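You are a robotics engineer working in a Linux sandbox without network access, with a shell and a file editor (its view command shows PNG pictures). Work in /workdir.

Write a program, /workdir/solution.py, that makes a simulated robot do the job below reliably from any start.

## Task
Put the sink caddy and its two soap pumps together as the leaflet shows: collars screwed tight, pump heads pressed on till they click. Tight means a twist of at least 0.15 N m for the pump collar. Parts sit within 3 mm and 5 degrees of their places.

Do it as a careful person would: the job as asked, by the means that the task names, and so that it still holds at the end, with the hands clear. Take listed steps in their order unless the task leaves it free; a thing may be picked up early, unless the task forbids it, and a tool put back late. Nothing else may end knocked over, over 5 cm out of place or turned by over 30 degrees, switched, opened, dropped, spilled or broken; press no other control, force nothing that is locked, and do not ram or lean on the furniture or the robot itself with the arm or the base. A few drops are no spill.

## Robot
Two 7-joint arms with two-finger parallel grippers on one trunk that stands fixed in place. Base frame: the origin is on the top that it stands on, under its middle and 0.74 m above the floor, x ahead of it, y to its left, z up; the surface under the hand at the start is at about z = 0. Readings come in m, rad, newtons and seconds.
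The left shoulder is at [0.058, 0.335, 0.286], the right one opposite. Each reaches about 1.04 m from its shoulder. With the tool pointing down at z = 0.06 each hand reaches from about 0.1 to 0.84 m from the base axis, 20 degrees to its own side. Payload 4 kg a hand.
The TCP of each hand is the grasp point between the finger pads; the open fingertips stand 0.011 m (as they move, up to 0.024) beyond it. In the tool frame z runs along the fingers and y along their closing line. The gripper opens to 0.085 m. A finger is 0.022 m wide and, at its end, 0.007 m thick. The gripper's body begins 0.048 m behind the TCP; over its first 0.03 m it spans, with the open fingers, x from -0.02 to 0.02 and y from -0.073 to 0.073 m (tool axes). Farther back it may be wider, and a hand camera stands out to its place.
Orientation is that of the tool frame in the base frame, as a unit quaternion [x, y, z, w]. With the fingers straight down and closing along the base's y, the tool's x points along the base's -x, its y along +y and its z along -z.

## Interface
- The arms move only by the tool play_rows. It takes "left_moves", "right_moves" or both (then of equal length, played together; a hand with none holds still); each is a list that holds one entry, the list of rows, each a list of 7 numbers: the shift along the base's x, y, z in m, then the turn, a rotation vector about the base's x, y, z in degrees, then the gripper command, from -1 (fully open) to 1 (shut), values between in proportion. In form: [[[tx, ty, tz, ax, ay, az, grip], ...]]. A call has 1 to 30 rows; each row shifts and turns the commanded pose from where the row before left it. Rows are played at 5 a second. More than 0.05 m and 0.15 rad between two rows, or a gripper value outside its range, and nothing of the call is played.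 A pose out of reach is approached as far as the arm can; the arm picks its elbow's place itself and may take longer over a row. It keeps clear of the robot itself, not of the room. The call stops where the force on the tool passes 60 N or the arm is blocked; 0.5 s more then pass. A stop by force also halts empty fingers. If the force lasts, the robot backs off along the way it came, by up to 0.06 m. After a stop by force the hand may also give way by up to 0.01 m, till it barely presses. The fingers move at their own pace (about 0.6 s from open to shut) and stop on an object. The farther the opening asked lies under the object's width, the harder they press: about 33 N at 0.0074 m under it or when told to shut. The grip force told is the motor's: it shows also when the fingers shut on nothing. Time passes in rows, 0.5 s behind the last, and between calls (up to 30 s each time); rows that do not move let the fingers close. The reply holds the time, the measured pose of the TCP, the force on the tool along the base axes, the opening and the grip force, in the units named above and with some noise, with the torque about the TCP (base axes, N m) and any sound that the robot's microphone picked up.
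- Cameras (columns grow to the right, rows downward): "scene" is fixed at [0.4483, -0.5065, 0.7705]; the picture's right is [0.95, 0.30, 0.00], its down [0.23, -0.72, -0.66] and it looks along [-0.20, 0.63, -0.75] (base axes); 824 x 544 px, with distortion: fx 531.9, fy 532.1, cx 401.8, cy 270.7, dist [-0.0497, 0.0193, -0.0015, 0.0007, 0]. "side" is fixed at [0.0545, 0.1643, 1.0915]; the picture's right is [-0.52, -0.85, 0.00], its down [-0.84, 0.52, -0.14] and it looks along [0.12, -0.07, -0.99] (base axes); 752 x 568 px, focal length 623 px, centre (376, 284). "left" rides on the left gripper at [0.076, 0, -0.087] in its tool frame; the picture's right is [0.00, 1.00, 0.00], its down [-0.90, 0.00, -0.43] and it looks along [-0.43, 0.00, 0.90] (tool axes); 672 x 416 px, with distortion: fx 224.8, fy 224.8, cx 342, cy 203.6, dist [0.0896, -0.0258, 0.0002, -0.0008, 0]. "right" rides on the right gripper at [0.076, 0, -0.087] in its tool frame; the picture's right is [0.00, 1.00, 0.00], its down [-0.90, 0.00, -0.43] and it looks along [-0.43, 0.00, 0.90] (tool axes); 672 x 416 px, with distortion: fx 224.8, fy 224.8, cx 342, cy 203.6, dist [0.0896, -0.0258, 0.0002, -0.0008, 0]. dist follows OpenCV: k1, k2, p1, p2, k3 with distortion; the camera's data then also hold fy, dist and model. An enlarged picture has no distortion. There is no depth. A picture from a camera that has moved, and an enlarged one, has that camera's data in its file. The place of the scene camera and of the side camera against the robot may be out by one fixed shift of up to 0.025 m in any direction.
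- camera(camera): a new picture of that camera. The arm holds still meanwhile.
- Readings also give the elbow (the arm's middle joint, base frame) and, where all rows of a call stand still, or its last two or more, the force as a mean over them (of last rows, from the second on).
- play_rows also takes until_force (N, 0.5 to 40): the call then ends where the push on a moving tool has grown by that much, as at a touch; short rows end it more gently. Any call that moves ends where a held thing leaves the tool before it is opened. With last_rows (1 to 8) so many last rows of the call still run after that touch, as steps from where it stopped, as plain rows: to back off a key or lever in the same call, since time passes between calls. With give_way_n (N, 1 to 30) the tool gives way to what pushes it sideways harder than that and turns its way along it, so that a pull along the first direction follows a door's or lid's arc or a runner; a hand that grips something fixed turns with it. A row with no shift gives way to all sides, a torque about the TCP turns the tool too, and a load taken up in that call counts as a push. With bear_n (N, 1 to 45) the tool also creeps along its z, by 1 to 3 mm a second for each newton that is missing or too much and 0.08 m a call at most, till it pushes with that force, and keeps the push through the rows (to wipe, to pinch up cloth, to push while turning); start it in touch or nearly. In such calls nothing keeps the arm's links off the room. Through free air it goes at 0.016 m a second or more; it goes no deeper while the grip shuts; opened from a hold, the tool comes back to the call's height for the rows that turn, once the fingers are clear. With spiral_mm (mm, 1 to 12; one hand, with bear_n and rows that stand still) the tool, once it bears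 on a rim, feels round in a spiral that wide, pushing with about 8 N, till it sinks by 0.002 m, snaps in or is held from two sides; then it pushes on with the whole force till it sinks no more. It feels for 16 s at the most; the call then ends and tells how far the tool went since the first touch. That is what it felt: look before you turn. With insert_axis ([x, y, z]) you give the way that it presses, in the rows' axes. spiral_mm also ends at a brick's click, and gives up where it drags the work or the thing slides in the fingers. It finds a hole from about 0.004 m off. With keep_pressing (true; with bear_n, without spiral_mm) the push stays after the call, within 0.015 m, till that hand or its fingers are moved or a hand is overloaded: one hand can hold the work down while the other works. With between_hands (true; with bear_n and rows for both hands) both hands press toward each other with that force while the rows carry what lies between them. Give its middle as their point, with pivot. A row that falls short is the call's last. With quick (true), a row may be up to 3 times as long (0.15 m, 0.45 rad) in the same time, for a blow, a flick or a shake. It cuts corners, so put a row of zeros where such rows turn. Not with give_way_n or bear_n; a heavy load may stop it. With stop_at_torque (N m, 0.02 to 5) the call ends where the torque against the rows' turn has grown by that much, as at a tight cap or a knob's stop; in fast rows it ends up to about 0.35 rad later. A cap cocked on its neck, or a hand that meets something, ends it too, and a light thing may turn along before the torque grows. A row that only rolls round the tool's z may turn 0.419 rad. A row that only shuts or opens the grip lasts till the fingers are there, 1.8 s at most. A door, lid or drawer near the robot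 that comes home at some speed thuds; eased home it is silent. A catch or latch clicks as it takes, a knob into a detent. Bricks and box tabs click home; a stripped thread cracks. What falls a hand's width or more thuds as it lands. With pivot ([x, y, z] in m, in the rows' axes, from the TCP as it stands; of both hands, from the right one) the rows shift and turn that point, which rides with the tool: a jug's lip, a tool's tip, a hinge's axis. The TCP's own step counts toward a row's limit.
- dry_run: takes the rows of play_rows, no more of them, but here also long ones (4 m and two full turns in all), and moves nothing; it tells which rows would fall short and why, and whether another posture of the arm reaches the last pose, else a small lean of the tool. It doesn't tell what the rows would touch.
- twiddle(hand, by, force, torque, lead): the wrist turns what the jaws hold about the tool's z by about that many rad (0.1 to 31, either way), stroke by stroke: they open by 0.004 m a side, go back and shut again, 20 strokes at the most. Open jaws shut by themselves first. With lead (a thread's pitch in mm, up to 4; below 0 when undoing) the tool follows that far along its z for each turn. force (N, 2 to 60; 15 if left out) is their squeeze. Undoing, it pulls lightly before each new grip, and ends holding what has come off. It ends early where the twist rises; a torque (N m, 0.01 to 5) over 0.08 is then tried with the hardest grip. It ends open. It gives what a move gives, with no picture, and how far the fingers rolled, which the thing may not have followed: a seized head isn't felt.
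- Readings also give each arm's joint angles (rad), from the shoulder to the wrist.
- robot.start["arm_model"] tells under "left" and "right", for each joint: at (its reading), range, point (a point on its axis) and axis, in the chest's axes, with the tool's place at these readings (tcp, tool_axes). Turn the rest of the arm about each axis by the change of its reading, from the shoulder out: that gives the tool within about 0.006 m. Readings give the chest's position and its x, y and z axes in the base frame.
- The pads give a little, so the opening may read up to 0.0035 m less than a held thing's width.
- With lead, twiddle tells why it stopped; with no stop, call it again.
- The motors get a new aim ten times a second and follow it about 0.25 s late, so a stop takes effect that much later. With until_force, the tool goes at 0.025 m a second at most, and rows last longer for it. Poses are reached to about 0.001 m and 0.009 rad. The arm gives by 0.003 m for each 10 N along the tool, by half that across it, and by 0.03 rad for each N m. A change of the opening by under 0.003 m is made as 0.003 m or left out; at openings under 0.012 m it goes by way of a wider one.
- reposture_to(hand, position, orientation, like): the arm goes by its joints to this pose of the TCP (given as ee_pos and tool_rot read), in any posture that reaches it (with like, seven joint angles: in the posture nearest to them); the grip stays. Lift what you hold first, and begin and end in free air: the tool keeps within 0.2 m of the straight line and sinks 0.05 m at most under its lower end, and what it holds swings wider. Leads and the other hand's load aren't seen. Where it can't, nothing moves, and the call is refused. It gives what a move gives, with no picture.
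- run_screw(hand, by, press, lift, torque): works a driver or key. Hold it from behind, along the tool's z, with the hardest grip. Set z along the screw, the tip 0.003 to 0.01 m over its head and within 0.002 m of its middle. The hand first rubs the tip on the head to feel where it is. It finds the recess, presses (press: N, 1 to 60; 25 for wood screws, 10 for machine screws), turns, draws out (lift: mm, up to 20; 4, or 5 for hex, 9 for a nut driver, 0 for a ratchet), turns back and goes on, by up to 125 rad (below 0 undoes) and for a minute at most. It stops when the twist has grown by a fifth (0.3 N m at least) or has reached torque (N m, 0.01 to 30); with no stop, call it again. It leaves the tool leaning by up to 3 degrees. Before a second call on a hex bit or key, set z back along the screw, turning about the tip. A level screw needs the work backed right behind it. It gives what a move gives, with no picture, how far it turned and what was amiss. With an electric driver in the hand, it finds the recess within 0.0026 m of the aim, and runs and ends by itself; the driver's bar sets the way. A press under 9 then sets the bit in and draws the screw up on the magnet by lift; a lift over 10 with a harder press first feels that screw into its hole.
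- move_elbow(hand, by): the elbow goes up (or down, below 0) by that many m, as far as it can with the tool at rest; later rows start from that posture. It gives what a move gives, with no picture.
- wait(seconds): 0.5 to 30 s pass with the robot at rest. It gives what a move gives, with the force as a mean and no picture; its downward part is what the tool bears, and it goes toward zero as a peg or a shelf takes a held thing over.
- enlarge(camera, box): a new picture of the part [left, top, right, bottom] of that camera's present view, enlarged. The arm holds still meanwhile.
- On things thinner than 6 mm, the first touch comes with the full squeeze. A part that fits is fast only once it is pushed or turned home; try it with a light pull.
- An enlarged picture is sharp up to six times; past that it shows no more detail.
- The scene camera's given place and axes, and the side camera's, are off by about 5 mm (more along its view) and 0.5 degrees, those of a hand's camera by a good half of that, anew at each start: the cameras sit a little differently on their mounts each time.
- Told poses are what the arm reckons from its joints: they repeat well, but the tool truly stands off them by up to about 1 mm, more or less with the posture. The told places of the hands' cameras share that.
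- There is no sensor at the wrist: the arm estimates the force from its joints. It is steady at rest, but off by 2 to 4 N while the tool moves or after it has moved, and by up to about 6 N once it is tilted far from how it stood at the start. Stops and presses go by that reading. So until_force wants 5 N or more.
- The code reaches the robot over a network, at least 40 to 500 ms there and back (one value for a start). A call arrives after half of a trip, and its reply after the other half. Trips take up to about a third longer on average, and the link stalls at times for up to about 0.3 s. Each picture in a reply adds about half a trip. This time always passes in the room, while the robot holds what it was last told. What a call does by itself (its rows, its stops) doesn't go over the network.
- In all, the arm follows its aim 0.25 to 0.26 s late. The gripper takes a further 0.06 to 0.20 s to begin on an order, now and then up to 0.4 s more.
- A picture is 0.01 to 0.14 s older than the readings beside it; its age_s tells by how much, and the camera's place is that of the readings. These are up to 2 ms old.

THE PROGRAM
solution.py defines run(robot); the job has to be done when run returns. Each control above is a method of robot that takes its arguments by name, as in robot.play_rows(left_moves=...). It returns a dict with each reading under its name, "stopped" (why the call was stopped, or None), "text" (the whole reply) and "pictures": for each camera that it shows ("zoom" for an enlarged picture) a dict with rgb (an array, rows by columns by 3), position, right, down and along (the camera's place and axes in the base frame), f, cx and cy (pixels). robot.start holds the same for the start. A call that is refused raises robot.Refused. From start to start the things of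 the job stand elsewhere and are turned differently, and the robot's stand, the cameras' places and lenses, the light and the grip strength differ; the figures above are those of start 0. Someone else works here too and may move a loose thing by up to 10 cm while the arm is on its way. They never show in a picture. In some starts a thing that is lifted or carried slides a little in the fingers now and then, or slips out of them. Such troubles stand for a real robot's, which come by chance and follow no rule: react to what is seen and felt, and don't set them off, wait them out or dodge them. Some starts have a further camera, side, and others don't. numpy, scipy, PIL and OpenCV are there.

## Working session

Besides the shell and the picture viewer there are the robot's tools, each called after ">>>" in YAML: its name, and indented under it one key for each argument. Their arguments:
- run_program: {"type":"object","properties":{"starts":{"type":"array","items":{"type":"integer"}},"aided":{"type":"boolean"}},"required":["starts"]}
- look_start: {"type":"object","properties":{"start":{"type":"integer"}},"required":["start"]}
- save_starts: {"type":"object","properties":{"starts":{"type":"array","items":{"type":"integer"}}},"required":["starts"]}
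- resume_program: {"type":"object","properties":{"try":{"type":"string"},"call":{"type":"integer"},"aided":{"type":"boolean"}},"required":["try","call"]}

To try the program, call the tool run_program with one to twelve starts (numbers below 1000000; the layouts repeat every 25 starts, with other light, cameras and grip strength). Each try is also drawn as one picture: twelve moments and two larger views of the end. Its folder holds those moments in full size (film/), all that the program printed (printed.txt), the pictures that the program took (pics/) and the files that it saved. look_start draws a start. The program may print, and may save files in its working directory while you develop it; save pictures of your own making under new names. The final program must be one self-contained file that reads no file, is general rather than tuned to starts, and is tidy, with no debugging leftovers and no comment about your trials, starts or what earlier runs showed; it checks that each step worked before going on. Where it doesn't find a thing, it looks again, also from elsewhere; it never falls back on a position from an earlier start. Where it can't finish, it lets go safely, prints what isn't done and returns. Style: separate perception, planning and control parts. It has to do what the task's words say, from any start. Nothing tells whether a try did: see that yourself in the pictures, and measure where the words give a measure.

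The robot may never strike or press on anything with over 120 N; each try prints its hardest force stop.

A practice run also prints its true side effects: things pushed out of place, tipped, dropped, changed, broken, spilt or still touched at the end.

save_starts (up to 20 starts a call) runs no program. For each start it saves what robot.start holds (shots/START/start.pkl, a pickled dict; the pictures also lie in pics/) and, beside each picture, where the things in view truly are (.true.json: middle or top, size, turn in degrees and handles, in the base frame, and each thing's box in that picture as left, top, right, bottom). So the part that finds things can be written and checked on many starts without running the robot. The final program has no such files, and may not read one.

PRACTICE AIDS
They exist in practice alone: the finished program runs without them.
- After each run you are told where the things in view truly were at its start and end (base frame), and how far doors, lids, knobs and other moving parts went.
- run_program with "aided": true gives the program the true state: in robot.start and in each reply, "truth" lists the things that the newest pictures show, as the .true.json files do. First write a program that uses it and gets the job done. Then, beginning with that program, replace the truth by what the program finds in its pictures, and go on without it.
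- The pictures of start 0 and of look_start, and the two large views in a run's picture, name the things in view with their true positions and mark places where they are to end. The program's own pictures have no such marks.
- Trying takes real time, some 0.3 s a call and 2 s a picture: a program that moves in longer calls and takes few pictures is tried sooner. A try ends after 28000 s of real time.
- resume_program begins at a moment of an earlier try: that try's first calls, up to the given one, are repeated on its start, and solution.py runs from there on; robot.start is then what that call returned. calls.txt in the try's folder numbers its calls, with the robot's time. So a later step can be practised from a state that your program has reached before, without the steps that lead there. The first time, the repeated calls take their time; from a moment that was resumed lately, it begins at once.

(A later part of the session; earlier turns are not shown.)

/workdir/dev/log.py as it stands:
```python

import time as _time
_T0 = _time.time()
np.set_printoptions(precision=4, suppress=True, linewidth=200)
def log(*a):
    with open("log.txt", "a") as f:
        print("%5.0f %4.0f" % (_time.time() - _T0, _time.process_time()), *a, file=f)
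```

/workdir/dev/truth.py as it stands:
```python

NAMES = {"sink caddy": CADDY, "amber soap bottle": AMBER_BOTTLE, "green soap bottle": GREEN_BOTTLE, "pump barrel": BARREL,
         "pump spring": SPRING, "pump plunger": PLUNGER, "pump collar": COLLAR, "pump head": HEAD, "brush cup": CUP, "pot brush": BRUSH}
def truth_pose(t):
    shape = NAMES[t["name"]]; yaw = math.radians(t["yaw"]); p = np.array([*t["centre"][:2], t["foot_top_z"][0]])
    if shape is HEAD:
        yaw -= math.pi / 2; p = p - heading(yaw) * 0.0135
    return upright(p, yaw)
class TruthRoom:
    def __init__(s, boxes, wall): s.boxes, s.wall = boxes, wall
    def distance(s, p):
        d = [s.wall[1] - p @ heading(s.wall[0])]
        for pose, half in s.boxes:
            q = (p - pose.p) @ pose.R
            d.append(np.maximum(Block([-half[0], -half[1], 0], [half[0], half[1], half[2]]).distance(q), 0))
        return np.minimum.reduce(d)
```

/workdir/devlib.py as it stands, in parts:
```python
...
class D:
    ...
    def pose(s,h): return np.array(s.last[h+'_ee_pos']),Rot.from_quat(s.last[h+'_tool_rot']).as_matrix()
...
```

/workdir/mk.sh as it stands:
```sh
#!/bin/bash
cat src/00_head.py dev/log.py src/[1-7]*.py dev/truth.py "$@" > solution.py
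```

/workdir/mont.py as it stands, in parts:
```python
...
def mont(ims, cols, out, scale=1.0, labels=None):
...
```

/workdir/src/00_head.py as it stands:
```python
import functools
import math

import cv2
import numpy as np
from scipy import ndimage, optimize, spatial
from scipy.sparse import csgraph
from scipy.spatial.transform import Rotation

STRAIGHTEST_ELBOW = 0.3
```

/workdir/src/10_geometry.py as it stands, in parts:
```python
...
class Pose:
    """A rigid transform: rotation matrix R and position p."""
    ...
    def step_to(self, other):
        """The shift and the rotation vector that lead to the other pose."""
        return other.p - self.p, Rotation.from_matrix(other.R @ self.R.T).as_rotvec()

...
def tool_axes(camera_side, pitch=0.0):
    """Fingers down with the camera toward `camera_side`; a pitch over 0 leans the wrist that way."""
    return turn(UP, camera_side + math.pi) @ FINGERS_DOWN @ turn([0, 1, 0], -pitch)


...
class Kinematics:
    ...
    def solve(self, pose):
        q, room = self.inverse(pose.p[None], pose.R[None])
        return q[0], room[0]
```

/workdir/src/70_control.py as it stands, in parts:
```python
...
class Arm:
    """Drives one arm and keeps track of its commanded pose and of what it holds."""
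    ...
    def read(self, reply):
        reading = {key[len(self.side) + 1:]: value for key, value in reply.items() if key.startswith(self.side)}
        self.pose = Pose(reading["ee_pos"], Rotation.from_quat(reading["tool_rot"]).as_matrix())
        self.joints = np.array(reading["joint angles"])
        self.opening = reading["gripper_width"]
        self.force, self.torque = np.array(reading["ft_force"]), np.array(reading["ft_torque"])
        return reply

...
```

```bash
cd /workdir && cat runs/015_start0/log.txt | cut -c1-330 | grep -v "travel" | head -120; du -sh runs/015_start0/*
```

```text
   16    2 elbow left [-0.363  0.262  0.374  1.415 -0.094  1.482 -2.407] [-0.363  0.262  0.374  1.415 -0.094  1.482 -2.407] [-0.64  0.26  0.    1.41 -0.    1.48 -2.5 ]
   39    2 elbow left [-0.712 -0.11   0.627  1.836  0.058  1.393 -1.871] [-0.71  -0.106  0.625  1.834  0.059  1.395 -1.876] [-1.4  -0.07  0.    1.82 -0.    1.39 -1.8 ]
   41    2 reposture left [-1.368 -0.07   0.035  1.82  -0.002  1.391 -1.794] [-1.4  -0.07  0.    1.82 -0.    1.39 -1.8 ]
   59    3 elbow left [-0.347  0.595 -0.709  1.061  0.377  1.599 -0.253] [-0.133  0.522 -0.248  1.07   0.124  1.559 -0.082] [-0.    0.51  0.    1.07 -0.    1.56  0.  ]
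   69    3 elbow right [ 0.489 -0.129  0.747  1.841  0.087  1.395  1.686] [ 0.489 -0.126  0.745  1.841  0.089  1.393  1.682] [-0.36 -0.07  0.    1.82 -0.    1.39  1.81]
   72    3 reposture right [-0.272 -0.075  0.075  1.826  0.007  1.388  1.792] [-0.36 -0.07  0.    1.82 -0.    1.39  1.81]
   86    3 elbow right [ 0.614  0.257 -0.564  1.494  0.136  1.428 -0.133] [ 0.614  0.258 -0.562  1.494  0.136  1.428 -0.131] [ 1.04  0.21  0.    1.51 -0.    1.42  0.  ]
   97    3 elbow right [-0.536 -0.094  0.469  1.833  0.042  1.393 -0.951] [-0.534 -0.093  0.468  1.833  0.044  1.393 -0.953] [-1.05 -0.07  0.    1.82  0.    1.39 -0.9 ]
  124    3 elbow right [ 0.372  0.246 -0.426  1.496  0.105  1.428  0.798] [ 0.368  0.244 -0.424  1.496  0.101  1.426  0.798] [ 0.69  0.21  0.    1.51 -0.    1.42  0.9 ]
  134    3 elbow left [ 1.213 -0.267 -1.218  1.791 -0.25   1.45  -0.489] [ 1.834 -0.08  -0.859  1.798 -0.061  1.398 -0.785] [ 2.79 -0.07  0.    1.82 -0.    1.39 -0.9 ]
  137    3 reposture left [ 2.646 -0.068 -0.129  1.815 -0.009  1.395 -0.878] [ 2.79 -0.07  0.    1.82 -0.    1.39 -0.9 ]
  137    4 view no route
  155    5 elbow left [ 0.51  -0.843  1.281  1.539  0.827  1.808  0.939] [ 0.822 -0.244  2.473  1.531  0.152  1.421  1.693] [-1.75  0.21  0.    1.51 -0.    1.42  1.8 ]
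  162    5 reposture left [-1.693  0.211  0.07   1.511 -0.014  1.419  1.819] [-1.75  0.21  0.    1.51 -0.    1.42  1.8 ]
  167    5 elbow right [-0.984 -0.112  0.688  1.834  0.07   1.396  1.71 ] [-0.984 -0.112  0.688  1.834  0.07   1.396  1.71 ] [-1.75 -0.07  0.    1.82 -0.    1.39  1.81]
  169    5 reposture right [-1.63  -0.075  0.106  1.824  0.012  1.389  1.787] [-1.75 -0.07  0.    1.82 -0.    1.39  1.81]
  188    5 surveyed 15 wall (array([1., 0., 0.], dtype=float32), np.float64(0.74))
  188    5 plan amber bottle [0.216 0.221 0.   ] right 0.0 0.54
  195    6 elbow right [ 1.351 -0.204 -1.169  1.799 -0.185  1.419 -0.595] [ 1.532 -0.136 -1.082  1.801 -0.117  1.4   -0.7  ] [ 2.79 -0.07  0.    1.82  0.    1.39 -0.9 ]
  198    6 reposture right [ 2.656 -0.07  -0.119  1.819 -0.009  1.389 -0.881] [ 2.79 -0.07  0.    1.82  0.    1.39 -0.9 ]
  199    6 TROUBLE OutOfReach('no route')
  199    7 plan amber bottle [0.216 0.221 0.   ] right 0.0 0.54
  201    7 TROUBLE OutOfReach('no route')
  201    8 plan amber bottle [0.216 0.221 0.   ] right 0.0 0.63
  203    8 TROUBLE OutOfReach('no route')
  203    9 plan green bottle [ 0.311 -0.231  0.   ] left 0.0 0.54
  204   10 park no route
  205   11 park no route
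  227   11 grip green bottle 0.0518 [-1.2 -1.7  1.2]
  232   11 held lifted green bottle [0.0003 0.     0.0001] tilt 0
  234   11 elbow left [ 0.871  0.915 -0.763  0.911  0.585  1.491 -1.033] [ 1.016  0.834 -0.335  0.922  0.251  1.417 -0.866] [ 1.15  0.81  0.    0.93 -0.    1.41 -0.73]
  241   11 held carried green bottle [-0.0004  0.0001  0.001 ] tilt 0
  244   11 elbow left [-0.065  0.33  -1.127  1.829  0.325  1.19   1.761] [ 0.504  0.169 -0.358  1.847  0.07   1.14   2.051] [ 0.81  0.15  0.    1.86 -0.    1.14  2.13]
  247   11 HEARD ['heard: thud']
  247   11 SLIPPED the green bottle slipped out of the left hand [ 0.3343 -0.1369  0.2454]
  252   11 FELL {'name': 'green soap bottle', 'centre': [0.266, -0.12, 0.026], 'size': [0.052, 0.052, 0.104], 'yaw': -85.0, 'tilt': 90, 'foot_top_z': [0.0, 0.052]}
  254   12 plan barrel [ 0.184 -0.168  0.018] left 0.0 0.55
  264   12 grip barrel 0.0179 [-2.2 -3.3  1.9]
  269   12 held lifted barrel [ 0.0005 -0.0003 -0.0007] tilt 0
  274   12 held carried barrel [ 0.0009 -0.0009  0.0004] tilt 1
  275   12 elbow left [ 1.293  0.115  0.552  1.768 -0.063  1.279 -2.243] [ 1.293  0.113  0.553  1.77  -0.063  1.278 -2.243] [ 0.81  0.11  0.    1.76 -0.    1.27 -2.33]
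  281   12 held back barrel [ 0.0002 -0.0013 -0.0004] tilt 0
  291   13 plan barrel [ 0.224 -0.188  0.018] left 0.0 0.55
  301   13 grip barrel 0.0179 [ 0.4 -0.9 -0.4]
  305   13 held lifted barrel [-0.0002 -0.0013  0.0007] tilt 0
  311   13 held carried barrel [-0.0001  0.0002 -0.0005] tilt 1
  312   13 elbow left [ 1.288  0.11   0.546  1.775 -0.063  1.272 -2.243] [ 1.288  0.112  0.546  1.773 -0.063  1.274 -2.241] [ 0.81  0.11  0.    1.76 -0.    1.27 -2.33]
  317   13 held back barrel [-0.0008 -0.0001  0.0001] tilt 1
  325   13 plan spring [0.14  0.229 0.   ] right 0.52 1.36
  334   13 elbow right [ 0.742 -0.86   0.78   1.986  0.578  1.806 -1.237] [-0.415 -0.288  0.579  1.983  0.162  1.408 -0.271] [-1.23 -0.21  0.    1.97 -0.    1.39  0.01]
  337   13 reposture right [-1.15  -0.222  0.052  1.974  0.016  1.382 -0.021] [-1.23 -0.21  0.    1.97 -0.    1.39  0.01]
  355   13 grip spring 0.0112 [ 1.5 -1.2  0.4]
  359   13 held lifted spring [-0.0006 -0.0001 -0.0001] tilt 1
  362   13 elbow right [ 0.997  0.747 -1.021  1.785  1.346  1.054  1.401] [ 1.456  0.52  -0.25   1.803  0.906  0.637  1.667] [1.62 0.5  0.   1.8  0.71 0.55 1.83]
  375   13 held carried spring [ 0.     -0.0002 -0.0005] tilt 1
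  378   13 elbow right [ 0.96   0.569  0.408  1.548 -0.707  1.37  -0.908] [ 0.764  0.55   0.098  1.539 -0.569  1.286 -1.026] [ 0.7   0.55  0.    1.54 -0.53  1.26 -1.06]
  391   13 held back spring [0.0002 0.0001 0.0002] tilt 1
  397   14 plan spring [ 0.415 -0.238  0.   ] left 0.0 0.57
  399   14 elbow right [ 1.25   0.572 -0.553  1.789  1.077  0.763  1.56 ] [ 1.316  0.55  -0.45   1.792  1.019  0.714  1.599] [1.62 0.5  0.   1.8  0.71 0.55 1.83]
  409   14 elbow left [-0.337 -0.417  0.799  1.986  0.293  1.463 -0.513] [-0.67  -0.311  0.641  1.983  0.185  1.415 -0.312] [-1.58 -0.21  0.    1.97 -0.    1.39  0.01]
  412   14 reposture left [-1.494 -0.22   0.059  1.972  0.016  1.384 -0.019] [-1.58 -0.21  0.    1.97 -0.    1.39  0.01]
  427   14 grip spring 0.0112 [ 0.8 -0.4  1.2]
  430   14 SLIPPED the spring slipped out of the left hand [ 0.415  -0.2376  0.1283]
  436   14 FELL {'name': 'pump spring', 'centre': [0.432, -0.24, 0.006], 'size': [0.012, 0.012, 0.026], 'yaw': 86.0, 'tilt': 90, 'foot_top_z': [-0.001, 0.013]}
  438   14 plan plunger [ 0.108 -0.129  0.014] left 0.0 0.55
  441   14 elbow left [ 0.808  1.133 -0.742  0.702  0.66   1.47  -0.079] [ 0.935  1.056 -0.243  0.717  0.211  1.393  0.089] [ 1.01  1.04  0.    0.73 -0.    1.38  0.18]
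  452   14 grip plunger 0.008 [0.5 1.  2.3]
  457   15 held lifted plunger [ 0.0009 -0.001  -0.0004] tilt 0
  459   15 elbow left [ 0.92   0.628 -0.89   1.6    0.522  1.168  1.686] [ 1.155  0.511 -0.468  1.609  0.255  1.084  1.92 ] [ 1.46  0.46  0.    1.62 -0.    1.06  2.15]
  473   15 held carried plunger [ 0.0009  0.0006 -0.0013] tilt 0
  474   15 elbow left [ 1.375  0.185  0.672  1.911 -0.129  1.089 -2.162] [ 1.375  0.185  0.672  1.909 -0.129  1.091 -2.162] [ 0.81  0.17  0.    1.89 -0.    1.08 -2.33]
  476   15 reposture left [ 0.812  0.169  0.007  1.892  0.     1.08  -2.327] [ 0.81  0.17  0.    1.89 -0.    1.08 -2.33]
  482   15 HEARD ['heard: thud']
  482   15 SLIPPED the plunger slipped out of the left hand [ 0.222  -0.0477  0.2226]
  487   15 FELL {'name': 'pump plunger', 'centre': [0.202, -0.017, 0.005], 'size': [0.012, 0.012, 0.054], 'yaw': -175.0, 'tilt': 93, 'foot_top_z': [-0.002, 0.013]}
  488   15 plan plunger [ 0.143 -0.147  0.014] left 0.0 0.73
  490   15 elbow left [ 0.761  0.386 -0.555  1.731  0.23   1.087 -0.124] [ 0.948  0.349 -0.291  1.738  0.115  1.072 -0.012] [1.16 0.33 0.   1.75 0.   1.07 0.1 ]
  500   15 grip plunger 0.008 [-0.2  0.5  1.2]
  504   15 held lifted plunger [-0.0011  0.0005  0.0014] tilt 0
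  506   15 elbow left [ 0.894  0.66  -0.852  1.524  0.522  1.192  1.775] [ 1.171  0.538 -0.353  1.534  0.201  1.101  2.042] [ 1.4   0.51  0.    1.54 -0.    1.09  2.22]
  519   15 held carried plunger [-0.0007  0.0006  0.0002] tilt 0
  520   15 elbow left [ 1.51   0.204  0.845  1.913 -0.173  1.096 -2.114] [ 1.508  0.204  0.843  1.913 -0.171  1.096 -2.112] [ 0.81  0.17  0.    1.89 -0.    1.08 -2.33]
  523   15 reposture left [ 0.81   0.168  0.003  1.892  0.     1.08  -2.321] [ 0.81  0.17  0.    1.89 -0.    1.08 -2.33]
  534   15 held back plunger [-0.0011  0.0006  0.0001] tilt 0
  540   15 plan collar [0.098 0.074 0.   ] right 0.26 0.88
  543   15 elbow left [ 0.799  0.761 -1.08   1.518  0.686  1.278  1.642] [ 1.196  0.534 -0.311  1.532  0.173  1.101  2.065] [ 1.4   0.51  0.    1.54 -0.    1.09  2.22]
  551   15 elbow right [-0.314 -0.314  0.639  1.988  0.192  1.41  -0.319] [-0.578 -0.264  0.473  1.984  0.124  1.395 -0.202] [-1.23 -0.21  0.    1.97 -0.    1.39  0.01]
  553   15 reposture right [-1.173 -0.216  0.038  1.97   0.012  1.388 -0.009] [-1.23 -0.21  0.    1.97 -0.    1.39  0.01]
  565   16 grip collar 0.0333 [ 1.5 -1.1  0.1]
  570   16 held lifted collar [-0.0014  0.0003  0.0005] tilt 0
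  573   16 elbow right [ 0.763  0.595 -0.791  1.763  0.187  1.009 -1.429] [ 1.124  0.475 -0.227  1.777 -0.164  1.005 -1.087] [ 1.29  0.46  0.    1.78 -0.28  1.03 -0.97]
  581   16 held carried collar [-0.0009  0.0001  0.0006] tilt 0
  583   16 elbow right [ 0.852  0.586 -0.586  1.51   0.581  1.293  0.981] [ 0.923  0.559 -0.461  1.513  0.513  1.26   1.035] [1.21 0.51 0.   1.53 0.28 1.17 1.24]
  590   16 held back collar [-0.0005  0.0003  0.0006] tilt 0
  598   16 plan collar [0.296 0.287 0.   ] right 0.0 0.56
  610   16 grip collar 0.0333 [ 2.2 -1.  -0.1]
  615   16 held lifted collar [-0.0001 -0.0006  0.0001] tilt 0
  623   16 held carried collar [ 0.0002 -0.0004  0.0006] tilt 0
  625   16 elbow right [ 0.588  0.576 -0.717  1.545  0.398  1.168  1.703] [ 0.817  0.499 -0.335  1.553  0.173  1.119  1.902] [ 1.04  0.47  0.    1.56 -0.    1.11  2.05]
  633   16 held back collar [0.0002 0.0002 0.0005] tilt 0
  640   16 plan head [0.3741 0.337  0.    ] left 0.0 0.85
  648   16 elbow left [-0.468 -0.37   0.744  1.986  0.244  1.438 -0.428] [-1.093 -0.243  0.36   1.977  0.082  1.395 -0.141] [-1.58 -0.21  0.    1.97 -0.    1.39  0.01]
  661   17 grip head 0.0256 [-0.9 -0.8  1.6]
  668   17 held lifted head [0.0001 0.0005 0.0001] tilt 0
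  686   17 held carried head [0.0006 0.0002 0.0001] tilt 0
  691   17 elbow left [-0.127  0.768 -1.569  1.932  0.798  1.314  1.759] [ 0.215  0.3   -0.742  1.944  0.241  0.988  2.388] [ 0.81  0.22  0.    1.96 -0.    0.96  2.65]
  695   17 reposture left [ 0.801  0.216 -0.005  1.962 -0.002  0.965  2.651] [ 0.81  0.22  0.    1.96 -0.    0.96  2.65]
  711   17 SLID back head [-0.0006 -0.0001  0.0034] tilt 2
  717   17 plan head [ 0.5037 -0.0042  0.    ] left 0.0 0.54
  720   17 elbow left [ 0.874  0.374  1.164  2.164 -0.45   0.874 -0.956] [ 0.668  0.279  0.852  2.159 -0.286  0.817 -1.157] [-0.03  0.22  0.    2.14 -0.    0.78 -1.49]
  722   17 reposture left [ 0.     0.225  0.028  2.138 -0.003  0.782 -1.492] [-0.03  0.22  0.    2.14 -0.    0.78 -1.49]
  733   17 grip head 0.0256 [ 1.6 -1.9  1.6]
  736   17 held lifted head [ 0.0003 -0.0002 -0.0006] tilt 0
  739   17 elbow left [ 0.253  0.85  -0.806  1.288  0.613  1.257  1.023] [ 0.501  0.726 -0.272  1.302  0.204  1.145  1.302] [ 0.64  0.7   0.    1.31 -0.    1.13  1.45]
  742   17 held carried head [-0.0001 -0.0004 -0.0002] tilt 0
  743   17 elbow left [ 0.421  0.246 -0.461  1.957  0.127  0.963  1.466] [ 0.424  0.25  -0.459  1.953  0.133  0.967  1.461] [ 0.81  0.22  0.    1.96 -0.    0.96  1.6 ]
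  746   17 held back head [ 0.0005 -0.0005  0.0024] tilt 2
  752   17 plan cup [0.207 0.382 0.   ] right -0.26 0.95
  759   17 elbow right [-0.086 -0.382  0.754  1.986  0.262  1.443 -0.45 ] [-0.6   -0.262  0.457  1.979  0.117  1.398 -0.195] [-1.23 -0.21  0.    1.97 -0.    1.39  0.01]
  760   17 reposture right [-1.178 -0.215  0.037  1.97   0.009  1.386 -0.007] [-1.23 -0.21  0.    1.97 -0.    1.39  0.01]
8.0K	runs/015_start0/calls.txt
3.3M	runs/015_start0/film
1.6M	runs/015_start0/film.png
24K	runs/015_start0/log.txt
42M	runs/015_start0/pics
0	runs/015_start0/printed.txt
43M	runs/015_start0/rec
4.0K	runs/015_start0/room.png
60K	runs/015_start0/solution.py
```

```bash
cd /workdir && cat runs/015_start26/log.txt | cut -c1-260 | head -150
```

```text
   21    2 travel right 2 [ 0.2598 -0.6763  0.34  ] dq 0.07
   36    2 travel left 2 [0.3231 0.2343 0.34  ] dq 0.18
   44    2 travel left 2 [0.2745 0.5101 0.34  ] dq 0.59
   53    2 travel right 2 [ 0.2743 -0.1499  0.34  ] dq 1.03
   62    2 elbow right [-0.34  -0.087 -0.93   1.799 -0.07   1.398  1.028] [-0.34  -0.086 -0.929  1.798 -0.072  1.398  1.028] [ 0.69 -0.07  0.    1.82  0.    1.39  0.9 ]
   66    2 reposture right [ 0.606 -0.068 -0.079  1.817 -0.007  1.393  0.918] [ 0.69 -0.07  0.    1.82  0.    1.39  0.9 ]
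   74    2 travel right 2 [ 0.2598 -0.6763  0.34  ] dq 0.92
   79    3 elbow left [-0.112 -0.099  0.539  1.834  0.047  1.391 -0.955] [-0.11  -0.099  0.538  1.834  0.049  1.391 -0.955] [-0.7  -0.07  0.    1.82 -0.    1.39 -0.89]
   81    3 travel left 2 [0.2    0.5726 0.34  ] dq 0.86
   83    3 elbow left [-0.195 -0.129  0.761  1.841  0.087  1.393 -1.011] [-0.197 -0.129  0.759  1.841  0.087  1.393 -1.019] [-1.05 -0.07  0.    1.82 -0.    1.39 -0.89]
   87    3 reposture left [-1.005 -0.073  0.045  1.824  0.002  1.388 -0.899] [-1.05 -0.07  0.    1.82 -0.    1.39 -0.89]
   91    3 travel left 2 [-0.0303  0.8422  0.34  ] dq 0.26
   95    3 travel left 2 [0.1503 0.8422 0.34  ] dq 0.16
   98    3 elbow right [-0.353  0.274  0.925  1.532 -0.215  1.445 -0.66 ] [-0.522  0.236  0.681  1.527 -0.145  1.433 -0.738] [-1.05  0.21  0.    1.51 -0.    1.42 -0.9 ]
  102    3 reposture right [-1.03   0.216  0.021  1.508  0.     1.422 -0.899] [-1.05  0.21  0.    1.51 -0.    1.42 -0.9 ]
  106    3 travel right 2 [ 0.5484 -0.5078  0.34  ] dq 0.39
  114    3 travel left 2 [0.2745 0.1501 0.34  ] dq 0.92
  119    3 elbow right [-0.553  0.545 -0.391  1.054  0.195  1.583 -0.131] [-0.431  0.517 -0.143  1.065  0.066  1.566 -0.044] [-0.35  0.51  0.    1.07  0.    1.56  0.  ]
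  124    3 travel right 2 [ 0.0111 -0.6057  0.34  ] dq 0.29
  130    3 travel right 2 [ 0.3229 -0.2342  0.34  ] dq 0.91
  132    3 elbow left [-0.225 -0.08  -0.831  1.798 -0.058  1.396  1.002] [-0.223 -0.08  -0.829  1.798 -0.059  1.396  1.004] [ 0.69 -0.07  0.    1.82 -0.    1.39  0.9 ]
  136    3 reposture left [ 0.56  -0.07  -0.124  1.819 -0.007  1.386  0.915] [ 0.69 -0.07  0.    1.82 -0.    1.39  0.9 ]
  141    3 travel left 2 [0.32   0.7804 0.34  ] dq 0.8
  145    3 elbow right [-0.567 -0.079 -0.829  1.801 -0.056  1.395  1.002] [-0.571 -0.08  -0.824  1.803 -0.059  1.395  1.011] [ 0.35 -0.07  0.    1.82  0.    1.39  0.9 ]
  148    3 reposture right [ 0.271 -0.072 -0.068  1.822 -0.005  1.386  0.913] [ 0.35 -0.07  0.    1.82  0.    1.39  0.9 ]
  158    3 travel right 2 [ 0.2598 -0.6763  0.34  ] dq 0.84
  162    3 elbow left [-0.656  0.579  0.798  1.084 -0.408  1.63   0.295] [-0.859  0.518  0.367  1.077 -0.182  1.576  0.133] [-1.05  0.51  0.    1.07 -0.    1.56  0.  ]
  165    3 travel left 2 [0.5487 0.5079 0.34  ] dq 0.14
  169    3 elbow right [-0.419  0.255  0.841  1.531 -0.197  1.44  -1.573] [-0.824  0.211  0.293  1.518 -0.066  1.419 -1.728] [-1.05  0.21  0.    1.51 -0.    1.42 -1.8 ]
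  169    4 view no route
  174    4 travel right 2 [-0.2033 -0.4257  0.34  ] dq 1.13
  176    5 surveyed 15 wall (array([1., 0., 0.], dtype=float32), np.float64(0.6900000000000002))
  176    5 plan amber bottle [ 0.377 -0.204  0.   ] left 0.0 0.54
  177    5 elbow right [-1.672 -0.18   0.958  1.843  0.147  1.401 -1.089] [-1.672 -0.18   0.958  1.843  0.147  1.401 -1.089] [-2.8  -0.07  0.    1.82 -0.    1.39 -0.89]
  181    5 reposture right [-2.632 -0.079  0.145  1.826  0.016  1.389 -0.923] [-2.8  -0.07  0.    1.82 -0.    1.39 -0.89]
  185    5 travel right 2 [ 0.0598 -0.5499  0.33  ] dq 0.44
  194    5 travel left 4 [ 0.377 -0.204  0.215] dq 0.61
  201    5 grip amber bottle 0.0521 [ 0.  -0.3  1.7]
  206    5 held lifted amber bottle [-0.0004 -0.0001  0.0004] tilt 0
  207    5 held back amber bottle [-0.0004 -0.0001  0.0004] tilt 0
  213    5 plan green bottle [ 0.155 -0.843  0.   ] right 0.0 0.54
  214    5 elbow left [ 0.815  0.904 -0.614  0.864  0.471  1.489  1.784] [ 0.909  0.857 -0.325  0.873  0.246  1.447  1.895] [1.03 0.83 0.   0.89 0.   1.43 2.02]
  222    5 travel left 3 [0.06   0.5501 0.33  ] dq 0.72
  224    5 elbow right [-2.007 -0.213 -0.332  1.957 -0.063  1.396  0.133] [-2.007 -0.213 -0.332  1.957 -0.063  1.396  0.133] [-1.58 -0.21  0.    1.97 -0.    1.39  0.01]
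  226    5 travel right 2 [ 0.155 -0.843  0.215] dq 0.53
  235    5 grip green bottle 0.0521 [-2.6 -0.2  1.5]
  239    5 held lifted green bottle [-0.0002  0.0002  0.0004] tilt 0
  240    5 elbow right [-1.677  0.635 -0.51   1.351  0.309  1.237  0.693] [-1.627  0.618 -0.412  1.353  0.246  1.222  0.74 ] [-1.39  0.58  0.    1.37  0.    1.2   0.94]
  244    5 travel right 2 [ 0.315 -0.424  0.26 ] dq 0.72
  246    6 held carried green bottle [-0.0012  0.0001  0.0009] tilt 0
  247    6 elbow right [-1.082 -0.016 -0.7    2.033 -0.012  1.119  0.354] [-1.082 -0.012 -0.7    2.033 -0.012  1.119  0.354] [-0.36 -0.03  0.    2.05 -0.    1.12  0.32]
  250    6 reposture right [-0.62  -0.019 -0.251  2.04  -0.009  1.121  0.339] [-0.36 -0.03  0.    2.05 -0.    1.12  0.32]
  254    6 travel right 2 [ 0.155 -0.843  0.215] dq 0.11
  255    6 held back green bottle [-0.0014 -0.0002 -0.0001] tilt 0
  261    6 plan barrel [ 0.252 -0.575  0.018] right 0.26 0.88
  264    6 travel right 2 [ 0.2555 -0.5771  0.2589] dq 0.07
  272    6 grip barrel 0.0179 [-1.1 -1.1  0.4]
  277    6 held lifted barrel [-0.0001  0.0003  0.001 ] tilt 1
  283    6 travel right 2 [ 0.3109 -0.4239  0.3039] dq 0.13
  284    6 held carried barrel [ 0.0006 -0.0016  0.0002] tilt 0
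  291    6 travel right 2 [ 0.2555 -0.5771  0.2589] dq 0.07
  293    6 held back barrel [-0.0006 -0.001   0.0002] tilt 1
  302    7 plan barrel [ 0.29  -0.597  0.018] right 0.0 0.69
  304    7 travel right 2 [ 0.29   -0.597   0.2569] dq 0.09
  311    7 grip barrel 0.0179 [-0.8 -0.5 -0.3]
  316    7 held lifted barrel [0.0011 0.0008 0.0003] tilt 0
  320    7 travel right 2 [ 0.315  -0.424   0.3019] dq 0.04
  322    7 held carried barrel [0.0008 0.0003 0.001 ] tilt 0
  327    7 travel right 2 [ 0.29   -0.597   0.2569] dq 0.09
  328    7 held back barrel [ 0.0011 -0.      0.0008] tilt 0
  337    7 plan spring [ 0.224 -0.11   0.   ] left 0.0 0.54
  340    7 travel right 2 [ 0.0598 -0.5499  0.33  ] dq 0.5
  343    7 elbow left [-0.857 -0.271  0.52   1.979  0.14   1.405 -0.232] [-1.443 -0.213  0.096  1.967  0.026  1.391 -0.037] [-1.58 -0.21  0.    1.97 -0.    1.39  0.01]
  349    7 travel left 2 [ 0.224 -0.11   0.173] dq 0.89
  356    7 grip spring 0.0118 [1.4 0.6 0. ]
  361    7 held lifted spring [-0.0002  0.0002  0.0005] tilt 1
  362    7 held back spring [-0.0002  0.0002  0.0005] tilt 1
  369    8 plan spring [ 0.433 -0.598  0.   ] right 0.0 0.54
  371    8 elbow left [ 0.679  0.682 -0.885  1.611  0.571  1.124 -0.428] [ 1.047  0.529 -0.246  1.627  0.145  1.005 -0.061] [ 1.21  0.51  0.    1.63 -0.    1.    0.06]
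  376    8 travel left 2 [0.06   0.5501 0.33  ] dq 1.05
  378    8 elbow right [-1.073 -0.246  0.375  1.981  0.089  1.391 -0.147] [-1.073 -0.246  0.375  1.981  0.089  1.391 -0.147] [-1.58 -0.21  0.    1.97 -0.    1.39  0.01]
  381    8 travel right 2 [ 0.433 -0.598  0.173] dq 0.08
  388    8 grip spring 0.011 [-0.4 -0.1  0.2]
  393    8 held lifted spring [ 0.0004 -0.0003 -0.0002] tilt 1
  395    8 travel right 2 [ 0.315 -0.424  0.218] dq 0.06
  397    8 held carried spring [-0.      0.0005 -0.0001] tilt 0
  400    8 travel right 2 [ 0.433 -0.598  0.173] dq 0.08
  401    8 held back spring [ 0.0004 -0.0002 -0.0005] tilt 1
  410    8 plan plunger [ 0.179 -0.53   0.014] right 0.26 1.11
  413    8 travel right 2 [ 0.181  -0.5336  0.2   ] dq 0.25
  422    8 grip plunger 0.008 [-1.7 -0.2  1.6]
  427    8 held lifted plunger [ 0.0001  0.0004 -0.0011] tilt 0
  432    8 travel right 2 [ 0.319  -0.4252  0.245 ] dq 0.06
  433    8 held carried plunger [ 0.0004  0.0006 -0.0012] tilt 0
  437    8 travel right 2 [ 0.181  -0.5336  0.2   ] dq 0.29
  438    8 held back plunger [ 0.0003  0.0003 -0.0011] tilt 0
  447    9 plan plunger [ 0.213 -0.551  0.014] right 0.0 1.67
  450    9 travel right 2 [ 0.213 -0.551  0.198] dq 0.17
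  458    9 grip plunger 0.008 [-0.9 -0.2  1.7]
  463    9 held lifted plunger [0.0004 0.0001 0.0005] tilt 0
  466    9 travel right 2 [ 0.315 -0.424  0.243] dq 0.1
  467    9 held carried plunger [-0.0006  0.0007  0.0008] tilt 0
  470    9 travel right 2 [ 0.213 -0.551  0.198] dq 0.21
  471    9 held back plunger [0.0003 0.0002 0.0003] tilt 0
  479    9 plan collar [ 0.294 -0.681  0.   ] right 0.0 0.55
  482    9 travel right 2 [ 0.294  -0.681   0.1658] dq 0.45
  490    9 grip collar 0.0327 [-2.  -0.6 -1. ]
  495    9 held lifted collar [-0.0005  0.0002  0.0007] tilt 1
  497    9 elbow right [-0.67   0.443  0.442  1.817 -0.227  0.937 -0.869] [-0.672  0.443  0.442  1.817 -0.227  0.935 -0.867] [-0.99  0.43  0.    1.81 -0.    0.91 -1.09]
  503    9 travel right 2 [ 0.315  -0.424   0.2108] dq 0.01
  504    9 held carried collar [-0.0006  0.0003  0.0006] tilt 1
  510    9 travel right 2 [ 0.294  -0.681   0.1658] dq 0.43
  512    9 held back collar [-0.0006 -0.      0.0005] tilt 0
  520    9 plan collar [ 0.306 -0.239  0.   ] left 0.0 0.55
  521   10 elbow right [-0.67   0.438  0.442  1.826 -0.232  0.925 -0.86 ] [-0.672  0.442  0.44   1.824 -0.234  0.927 -0.859] [-0.99  0.43  0.    1.81 -0.    0.91 -1.09]
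  523   10 travel right 2 [ 0.0598 -0.5499  0.33  ] dq 0.71
  524   10 elbow left [-0.524 -0.354  0.714  1.986  0.234  1.429 -0.396] [-0.724 -0.302  0.604  1.984  0.175  1.408 -0.291] [-1.58 -0.21  0.    1.97 -0.    1.39  0.01]
  527   10 reposture left [-1.518 -0.216  0.042  1.97   0.012  1.384 -0.01 ] [-1.58 -0.21  0.    1.97 -0.    1.39  0.01]
  535   10 travel left 3 [ 0.306  -0.239   0.1658] dq 0.74
  542   10 grip collar 0.0331 [ 0.4 -0.5  0.5]
  547   10 held lifted collar [ 0.0001 -0.      0.0005] tilt 0
  548   10 held back collar [ 0.0001 -0.      0.0005] tilt 0
  555   10 plan head [ 0.2104 -0.7462  0.    ] right 0.0 0.54
  556   10 elbow left [ 0.878  0.967 -0.749  0.969  0.604  1.396  1.627] [ 1.03   0.885 -0.316  0.976  0.251  1.318  1.81 ] [1.16 0.86 0.   0.99 0.   1.29 1.95]
  564   10 travel left 3 [0.06   0.5501 0.33  ] dq 1.01
  566   10 elbow right [-0.867 -0.272  0.518  1.979  0.133  1.403 -0.225] [-0.867 -0.272  0.518  1.979  0.133  1.403 -0.225] [-1.58 -0.21  0.    1.97 -0.    1.39  0.01]
  568   10 reposture right [-1.525 -0.22   0.037  1.972  0.01   1.384 -0.012] [-1.58 -0.21  0.    1.97 -0.    1.39  0.01]
  571   10 travel right 2 [ 0.2104 -0.7462  0.1624] dq 0.22
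  580   10 grip head 0.0255 [-2.  -0.5  1.6]
  585   10 held lifted head [ 0.0001 -0.0003 -0.0012] tilt 0
  589   10 travel right 2 [ 0.315  -0.424   0.2074] dq 0.2
  590   10 held carried head [ 0.0006  0.0009 -0.0008] tilt 0
  594   10 travel right 2 [ 0.2104 -0.7462  0.1624] dq 0.2
  595   10 held back head [ 0.0002  0.     -0.0007] tilt 0
  603   10 plan head [ 0.4891 -0.4622  0.    ] right 0.0 0.54
  606   10 travel right 2 [ 0.4891 -0.4622  0.1624] dq 0.14
  614   11 grip head 0.0255 [-0.9 -1.4  0.9]
  618   11 held lifted head [ 0.0002 -0.      0.0004] tilt 1
  624   11 travel right 2 [ 0.315  -0.424   0.2074] dq 0.66
  625   11 held carried head [-0.0002 -0.0004 -0.0007] tilt 1
  627   11 elbow right [-0.981  0.086 -0.663  2.15   0.065  0.929  2.864] [-0.981  0.089 -0.663  2.149  0.066  0.929  2.871] [-0.36  0.05  0.    2.17  0.    0.93  2.94]
  630   11 reposture right [-0.375  0.051 -0.017  2.164  0.     0.929  2.941] [-0.36  0.05  0.    2.17  0.    0.93  2.94]
  635   11 travel right 2 [ 0.4891 -0.4622  0.1624] dq 0.38
  636   11 held back head [ 0.001  -0.     -0.0003] tilt 1
  643   11 plan cup [ 0.023 -0.223  0.   ] left 0.52 1.19
  646   11 travel right 2 [ 0.0598 -0.5499  0.33  ] dq 1.02
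  648   11 elbow left [-0.565 -0.339  0.698  1.983  0.215  1.429 -0.37 ] [-0.752 -0.293  0.592  1.979  0.162  1.412 -0.276] [-1.58 -0.21  0.    1.97 -0.    1.39  0.01]
  651   11 reposture left [-1.517 -0.213  0.045  1.965  0.009  1.389 -0.014] [-1.58 -0.21  0.    1.97 -0.    1.39  0.01]
  661   11 travel left 2 [ 0.0247 -0.2172  0.1898] dq 0.29
  672   11 grip cup 0.0521 [ 1.3 -1.1  0.4]
```

```bash
cd /workdir && cat > dev/rec.py <<'EOF'
"""offline access to recordings"""
import pickle, glob, sys, os, json
import numpy as np, cv2
sys.path.insert(0, "/workdir")
def source(*extra):
    files = ["src/00_head.py", "dev/log.py"] + sorted(glob.glob("/workdir/src/[1-7]*.py")) + ["dev/truth.py", *extra]
    g = {}
    for f in files:
        f = f if f.startswith("/") else "/workdir/" + f
        exec(compile(open(f).read(), f, "exec"), g)
    g["log"] = print
    return g
def load(f):
    d = pickle.load(open(f, "rb"))
    for p in d["pictures"].values(): p["rgb"] = cv2.imdecode(p["rgb"], 1)
    return d
def records(run): return sorted(glob.glob(f"/workdir/runs/{run}/rec/*.pkl"))
EOF
cat > tmp/a.py <<'EOF'
import sys; sys.path.insert(0,'/workdir/dev')
from rec import *
from mont import mont
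ims=[];lab=[]
for f in records(sys.argv[1]):
    d=load(f)
    if d['tag'].startswith(tuple(sys.argv[2].split(','))):
        for c,p in d['pictures'].items():
            ims.append(p['rgb'][...,::-1].copy()); lab.append(f[-7:-4]+' '+d['tag'])
print(len(ims))
mont(ims[:int(sys.argv[5]) if len(sys.argv)>5 else 40],int(sys.argv[3]),'tmp/m.png',float(sys.argv[4]),lab)
EOF
cat mont.py; python3 tmp/a.py 015_start0 zoom 5 0.5; grep -n "reposture\|move_elbow" runs/015_start0/calls.txt | head; head -30 runs/015_start0/calls.txt
```

```text
import sys, cv2, numpy as np
def mont(ims, cols, out, scale=1.0, labels=None):
    ims=[cv2.imread(i) if isinstance(i,str) else i for i in ims]
    ims=[cv2.resize(i,None,fx=scale,fy=scale,interpolation=cv2.INTER_AREA if scale<1 else cv2.INTER_CUBIC) for i in ims]
    h=max(i.shape[0] for i in ims); w=max(i.shape[1] for i in ims)
    rows=(len(ims)+cols-1)//cols
    o=np.zeros((rows*h,cols*w,3),np.uint8)
    for k,i in enumerate(ims):
        i=i.copy()
        if labels: cv2.putText(i,str(labels[k]),(4,16),0,0.5,(0,255,255),1)
        o[k//cols*h:k//cols*h+i.shape[0],k%cols*w:k%cols*w+i.shape[1]]=i
    cv2.imwrite(out,o)
if __name__=='__main__':
    import os
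    mont(sys.argv[4:],int(sys.argv[2]),sys.argv[1],float(sys.argv[3]),[os.path.basename(a) for a in sys.argv[4:]])
18
15:15 10.7 s move_elbow
33:33 21.9 s move_elbow
34:34 24.4 s reposture_to
41:41 35.2 s move_elbow
45:45 42.1 s move_elbow
46:46 45.1 s reposture_to
52:52 54.6 s move_elbow
55:55 61.6 s move_elbow
64:64 82.7 s move_elbow
67:67 90.9 s move_elbow
1 1.1 s play_rows
2 1.3 s enlarge
3 1.5 s enlarge
4 2.9 s play_rows
5 3.0 s enlarge
6 4.4 s play_rows
7 4.5 s enlarge
8 5.5 s play_rows
9 5.7 s enlarge
10 5.9 s enlarge
11 7.5 s play_rows
12 7.6 s enlarge
13 9.0 s play_rows
14 9.1 s enlarge
15 10.7 s move_elbow
16 13.2 s play_rows
17 13.3 s camera
18 13.6 s enlarge
19 13.9 s enlarge
20 14.1 s enlarge
21 14.4 s enlarge
22 14.7 s enlarge
23 14.9 s enlarge
24 18.9 s play_rows
25 19.0 s camera
26 19.3 s enlarge
27 19.6 s enlarge
28 19.8 s enlarge
29 20.1 s enlarge
30 20.4 s enlarge
```

View /workdir/tmp/m.png

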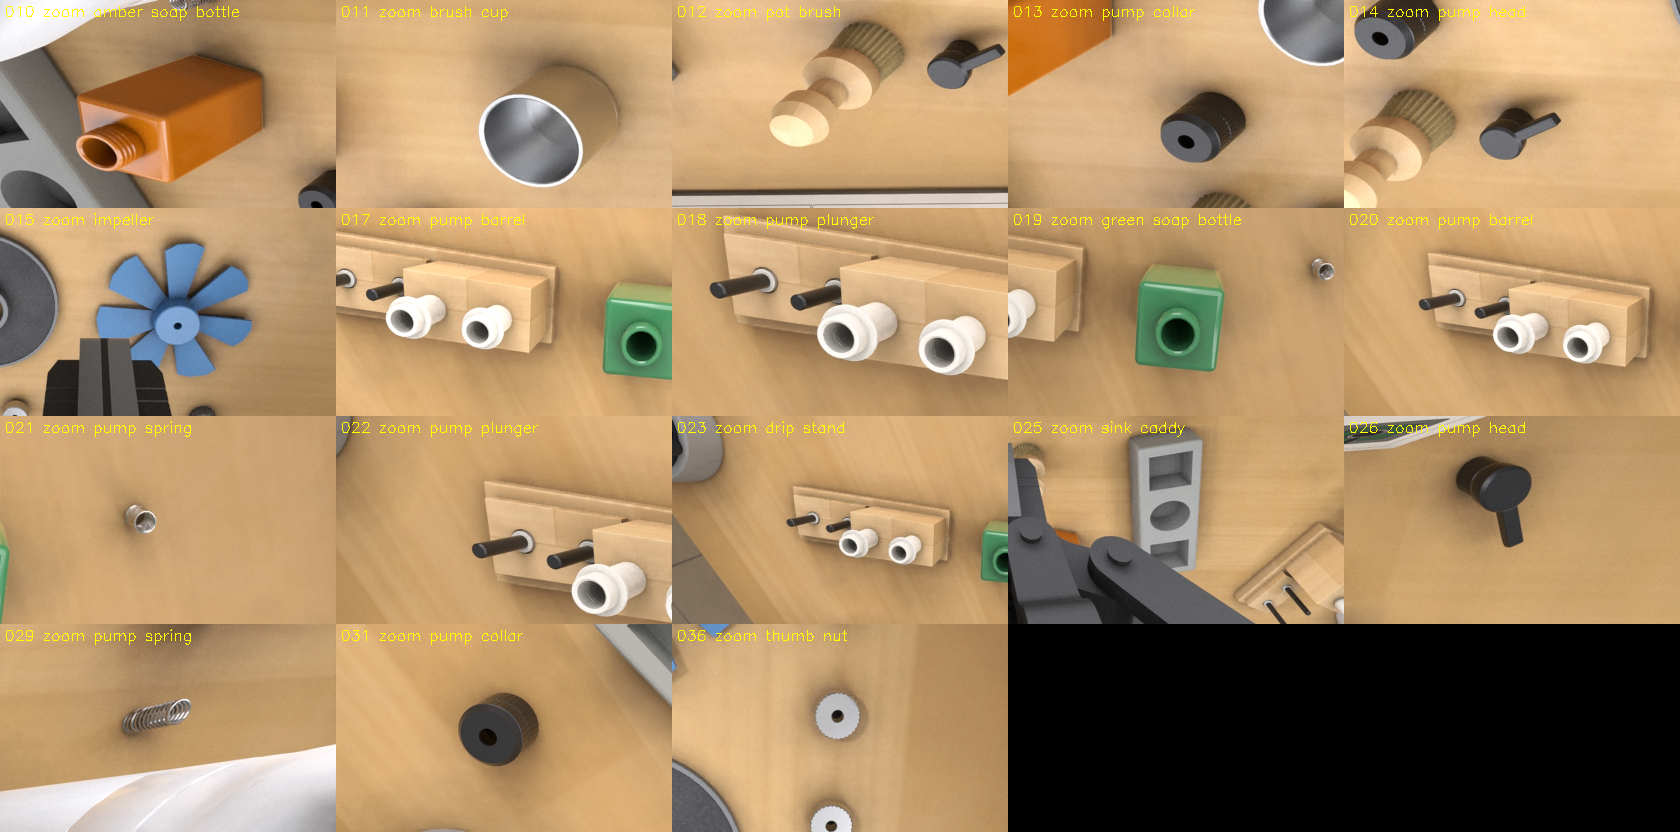

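```bash
cd /workdir && cat > dev/x_rep.py <<'EOF'
def run(robot):
    arm = Arm(robot, "right"); k = arm.kinematics
    goals = [Pose([0.45, -0.5, 0.3], tool_axes(-1.8)), Pose([0.35, 0.05, 0.25], tool_axes(2.6)), Pose([0.06, -0.62, 0.33], tool_axes(-1.57)), Pose([0.08, -0.62, 0.33], tool_axes(-1.57)),
             Pose([0.65, -0.2, 0.3], tool_axes(0.2, 0.5))]
    for g in goals:
        q, room = k.solve(g); before = arm.joints
        try: r = arm.read(robot.reposture_to(hand="right", position=g.p.tolist(), like=q.tolist(), orientation=Rotation.from_matrix(g.R).as_quat().tolist()))
        except robot.Refused as e: log("refused", e); continue
        log(r["t"], before, arm.joints, q.round(3), arm.pose.step_to(g), r["stopped"], r["text"][:200].replace("\n", " | "))
EOF
./mk.sh dev/x_rep.py
```

```text
(no output)
```

>>> run_program:
  starts: [25]

```text
start 25: the program ran to its end; ended at 31 s after 5 calls; force stops 0; side effects: none; picture: runs/016_start25/film.png
truly, at the start (base frame, m): sink caddy middle [0.3, 0.078, 0.018], turned -168.0 degrees; amber soap bottle middle [0.216, 0.221, 0.052], turned -105.0 degrees; pump barrel middle [0.224, -0.187, 0.072], turned 153.0 degrees; pump spring middle [0.14, 0.229, 0.013], turned -145.0 degrees; pump plunger middle [0.144, -0.147, 0.041], turned 153.0 degrees; green soap bottle middle [0.311, -0.231, 0.052], turned -24.0 degrees; pump barrel middle [0.185, -0.168, 0.072], turned 153.0 degrees; pump spring middle [0.415, -0.238, 0.013], turned 7.0 degrees; pump plunger middle [0.108, -0.129, 0.041], turned 153.0 degrees; brush cup middle [0.206, 0.382, 0.024], turned 62.0 degrees; pot brush middle [0.374, 0.276, 0.041], turned 76.0 degrees; pump collar middle [0.296, 0.287, 0.015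], turned 55.0 degrees; pump head middle [0.368, 0.349, 0.012], turned -153.0 degrees; pump collar middle [0.098, 0.074, 0.015], turned -171.0 degrees; pump head middle [0.492, -0.011, 0.012], turned -60.0 degrees; thumb nut middle [0.385, 0.546, 0.008], turned 180.0 degrees
truly, at the end (base frame, m): sink caddy middle [0.3, 0.078, 0.018], turned -168.0 degrees; amber soap bottle middle [0.216, 0.221, 0.052], turned -105.0 degrees; pump barrel middle [0.224, -0.187, 0.072], turned 153.0 degrees; pump spring middle [0.14, 0.229, 0.013], turned -145.0 degrees; pump plunger middle [0.144, -0.147, 0.041], turned 153.0 degrees; green soap bottle middle [0.311, -0.231, 0.052], turned -24.0 degrees; pump barrel middle [0.185, -0.168, 0.072], turned 153.0 degrees; pump spring middle [0.415, -0.238, 0.013], turned 7.0 degrees; pump plunger middle [0.108, -0.129, 0.041], turned 153.0 degrees; brush cup middle [0.206, 0.382, 0.024], turned 62.0 degrees; pot brush middle [0.374, 0.276, 0.041], turned 76.0 degrees; pump collar middle [0.296, 0.287, 0.015], turned 55.0 degrees; pump head middle [0.368, 0.349, 0.012], turned -153.0 degrees; pump collar middle [0.098, 0.074, 0.015], turned -171.0 degrees; pump head middle [0.492, -0.011, 0.012], turned -60.0 degrees; thumb nut middle [0.385, 0.546, 0.008], turned 180.0 degrees
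```

```bash
cd /workdir && cat runs/016_start25/log.txt; cat runs/016_start25/calls.txt; ls runs/016_start25/film
```

```text
   11    1 11.5 [ 0.836  0.433 -0.021  1.415  0.009  1.293  2.283] [-0.398  0.295  0.023  1.529 -0.009  1.321 -1.377] [-0.414  0.293  0.     1.532  0.     1.317 -1.386] (array([-0.0005,  0.0002, -0.0001]), array([-0.0016, -0.0012, -0.001 ])) None t: 11.5 | left_ee_pos: [0.4263, 0.4816, 0.2691] | left_tool_rot: [0.0, 1.0, 0.0, 0.0] | left_ft_force: [0.1, -0.1, 0.1] | left_ft_torque: [0.02, 0.02, 0.0] | left_gripper_width: 0.0851 | left_grasp_force: 0.0 | lef
   22    1 21.4 [-0.398  0.295  0.023  1.529 -0.009  1.321 -1.377] [ 0.911  0.447 -0.014  1.466  0.012  1.229  1.669] [0.916 0.446 0.    1.468 0.    1.227 1.684] (array([ 0.0003, -0.0005, -0.0004]), array([0.0035, 0.0052, 0.0051])) None t: 21.4 | left_ee_pos: [0.4263, 0.4816, 0.2691] | left_tool_rot: [0.0, 1.0, 0.0, 0.0] | left_ft_force: [-0.1, 0.0, 0.0] | left_ft_torque: [0.03, -0.02, 0.0] | left_gripper_width: 0.0851 | left_grasp_force: 0.1 | le
   29    1 28.7 [ 0.911  0.447 -0.014  1.466  0.012  1.229  1.669] [-1.468 -0.042  0.106  1.827  0.002  1.36   0.007] [-1.574 -0.041  0.     1.825  0.001  1.357  0.004] (array([ 0.0002, -0.0001,  0.0002]), array([-0.0042,  0.0042, -0.002 ])) None t: 28.7 | left_ee_pos: [0.4263, 0.4816, 0.2691] | left_tool_rot: [0.0, 1.0, 0.0, 0.0] | left_ft_force: [-0.1, 0.0, 0.0] | left_ft_torque: [0.01, -0.02, 0.02] | left_gripper_width: 0.0851 | left_grasp_force: 0.0 | l
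   31    1 30.1 [-1.468 -0.042  0.106  1.827  0.002  1.36   0.007] [-1.431 -0.038  0.072  1.826  0.002  1.36  -0.063] [-1.505 -0.039  0.     1.824  0.001  1.357 -0.065] (array([-0.0006, -0.0001,  0.0005]), array([-0.0042,  0.0014, -0.0049])) None t: 30.1 | left_ee_pos: [0.4263, 0.4816, 0.2691] | left_tool_rot: [0.0, 1.0, 0.0, 0.0] | left_ft_force: [0.0, 0.2, 0.0] | left_ft_torque: [-0.03, 0.0, 0.01] | left_gripper_width: 0.0851 | left_grasp_force: 0.2 | lef
   32    1 refused it found no way there; nothing moved
1 11.5 s reposture_to
2 21.4 s reposture_to
3 28.7 s reposture_to
4 30.1 s reposture_to
00_0s.png
01_0s.png
02_12s.png
03_12s.png
04_12s.png
05_21s.png
06_21s.png
07_29s.png
08_29s.png
09_29s.png
10_31s.png
11_31s.png
```

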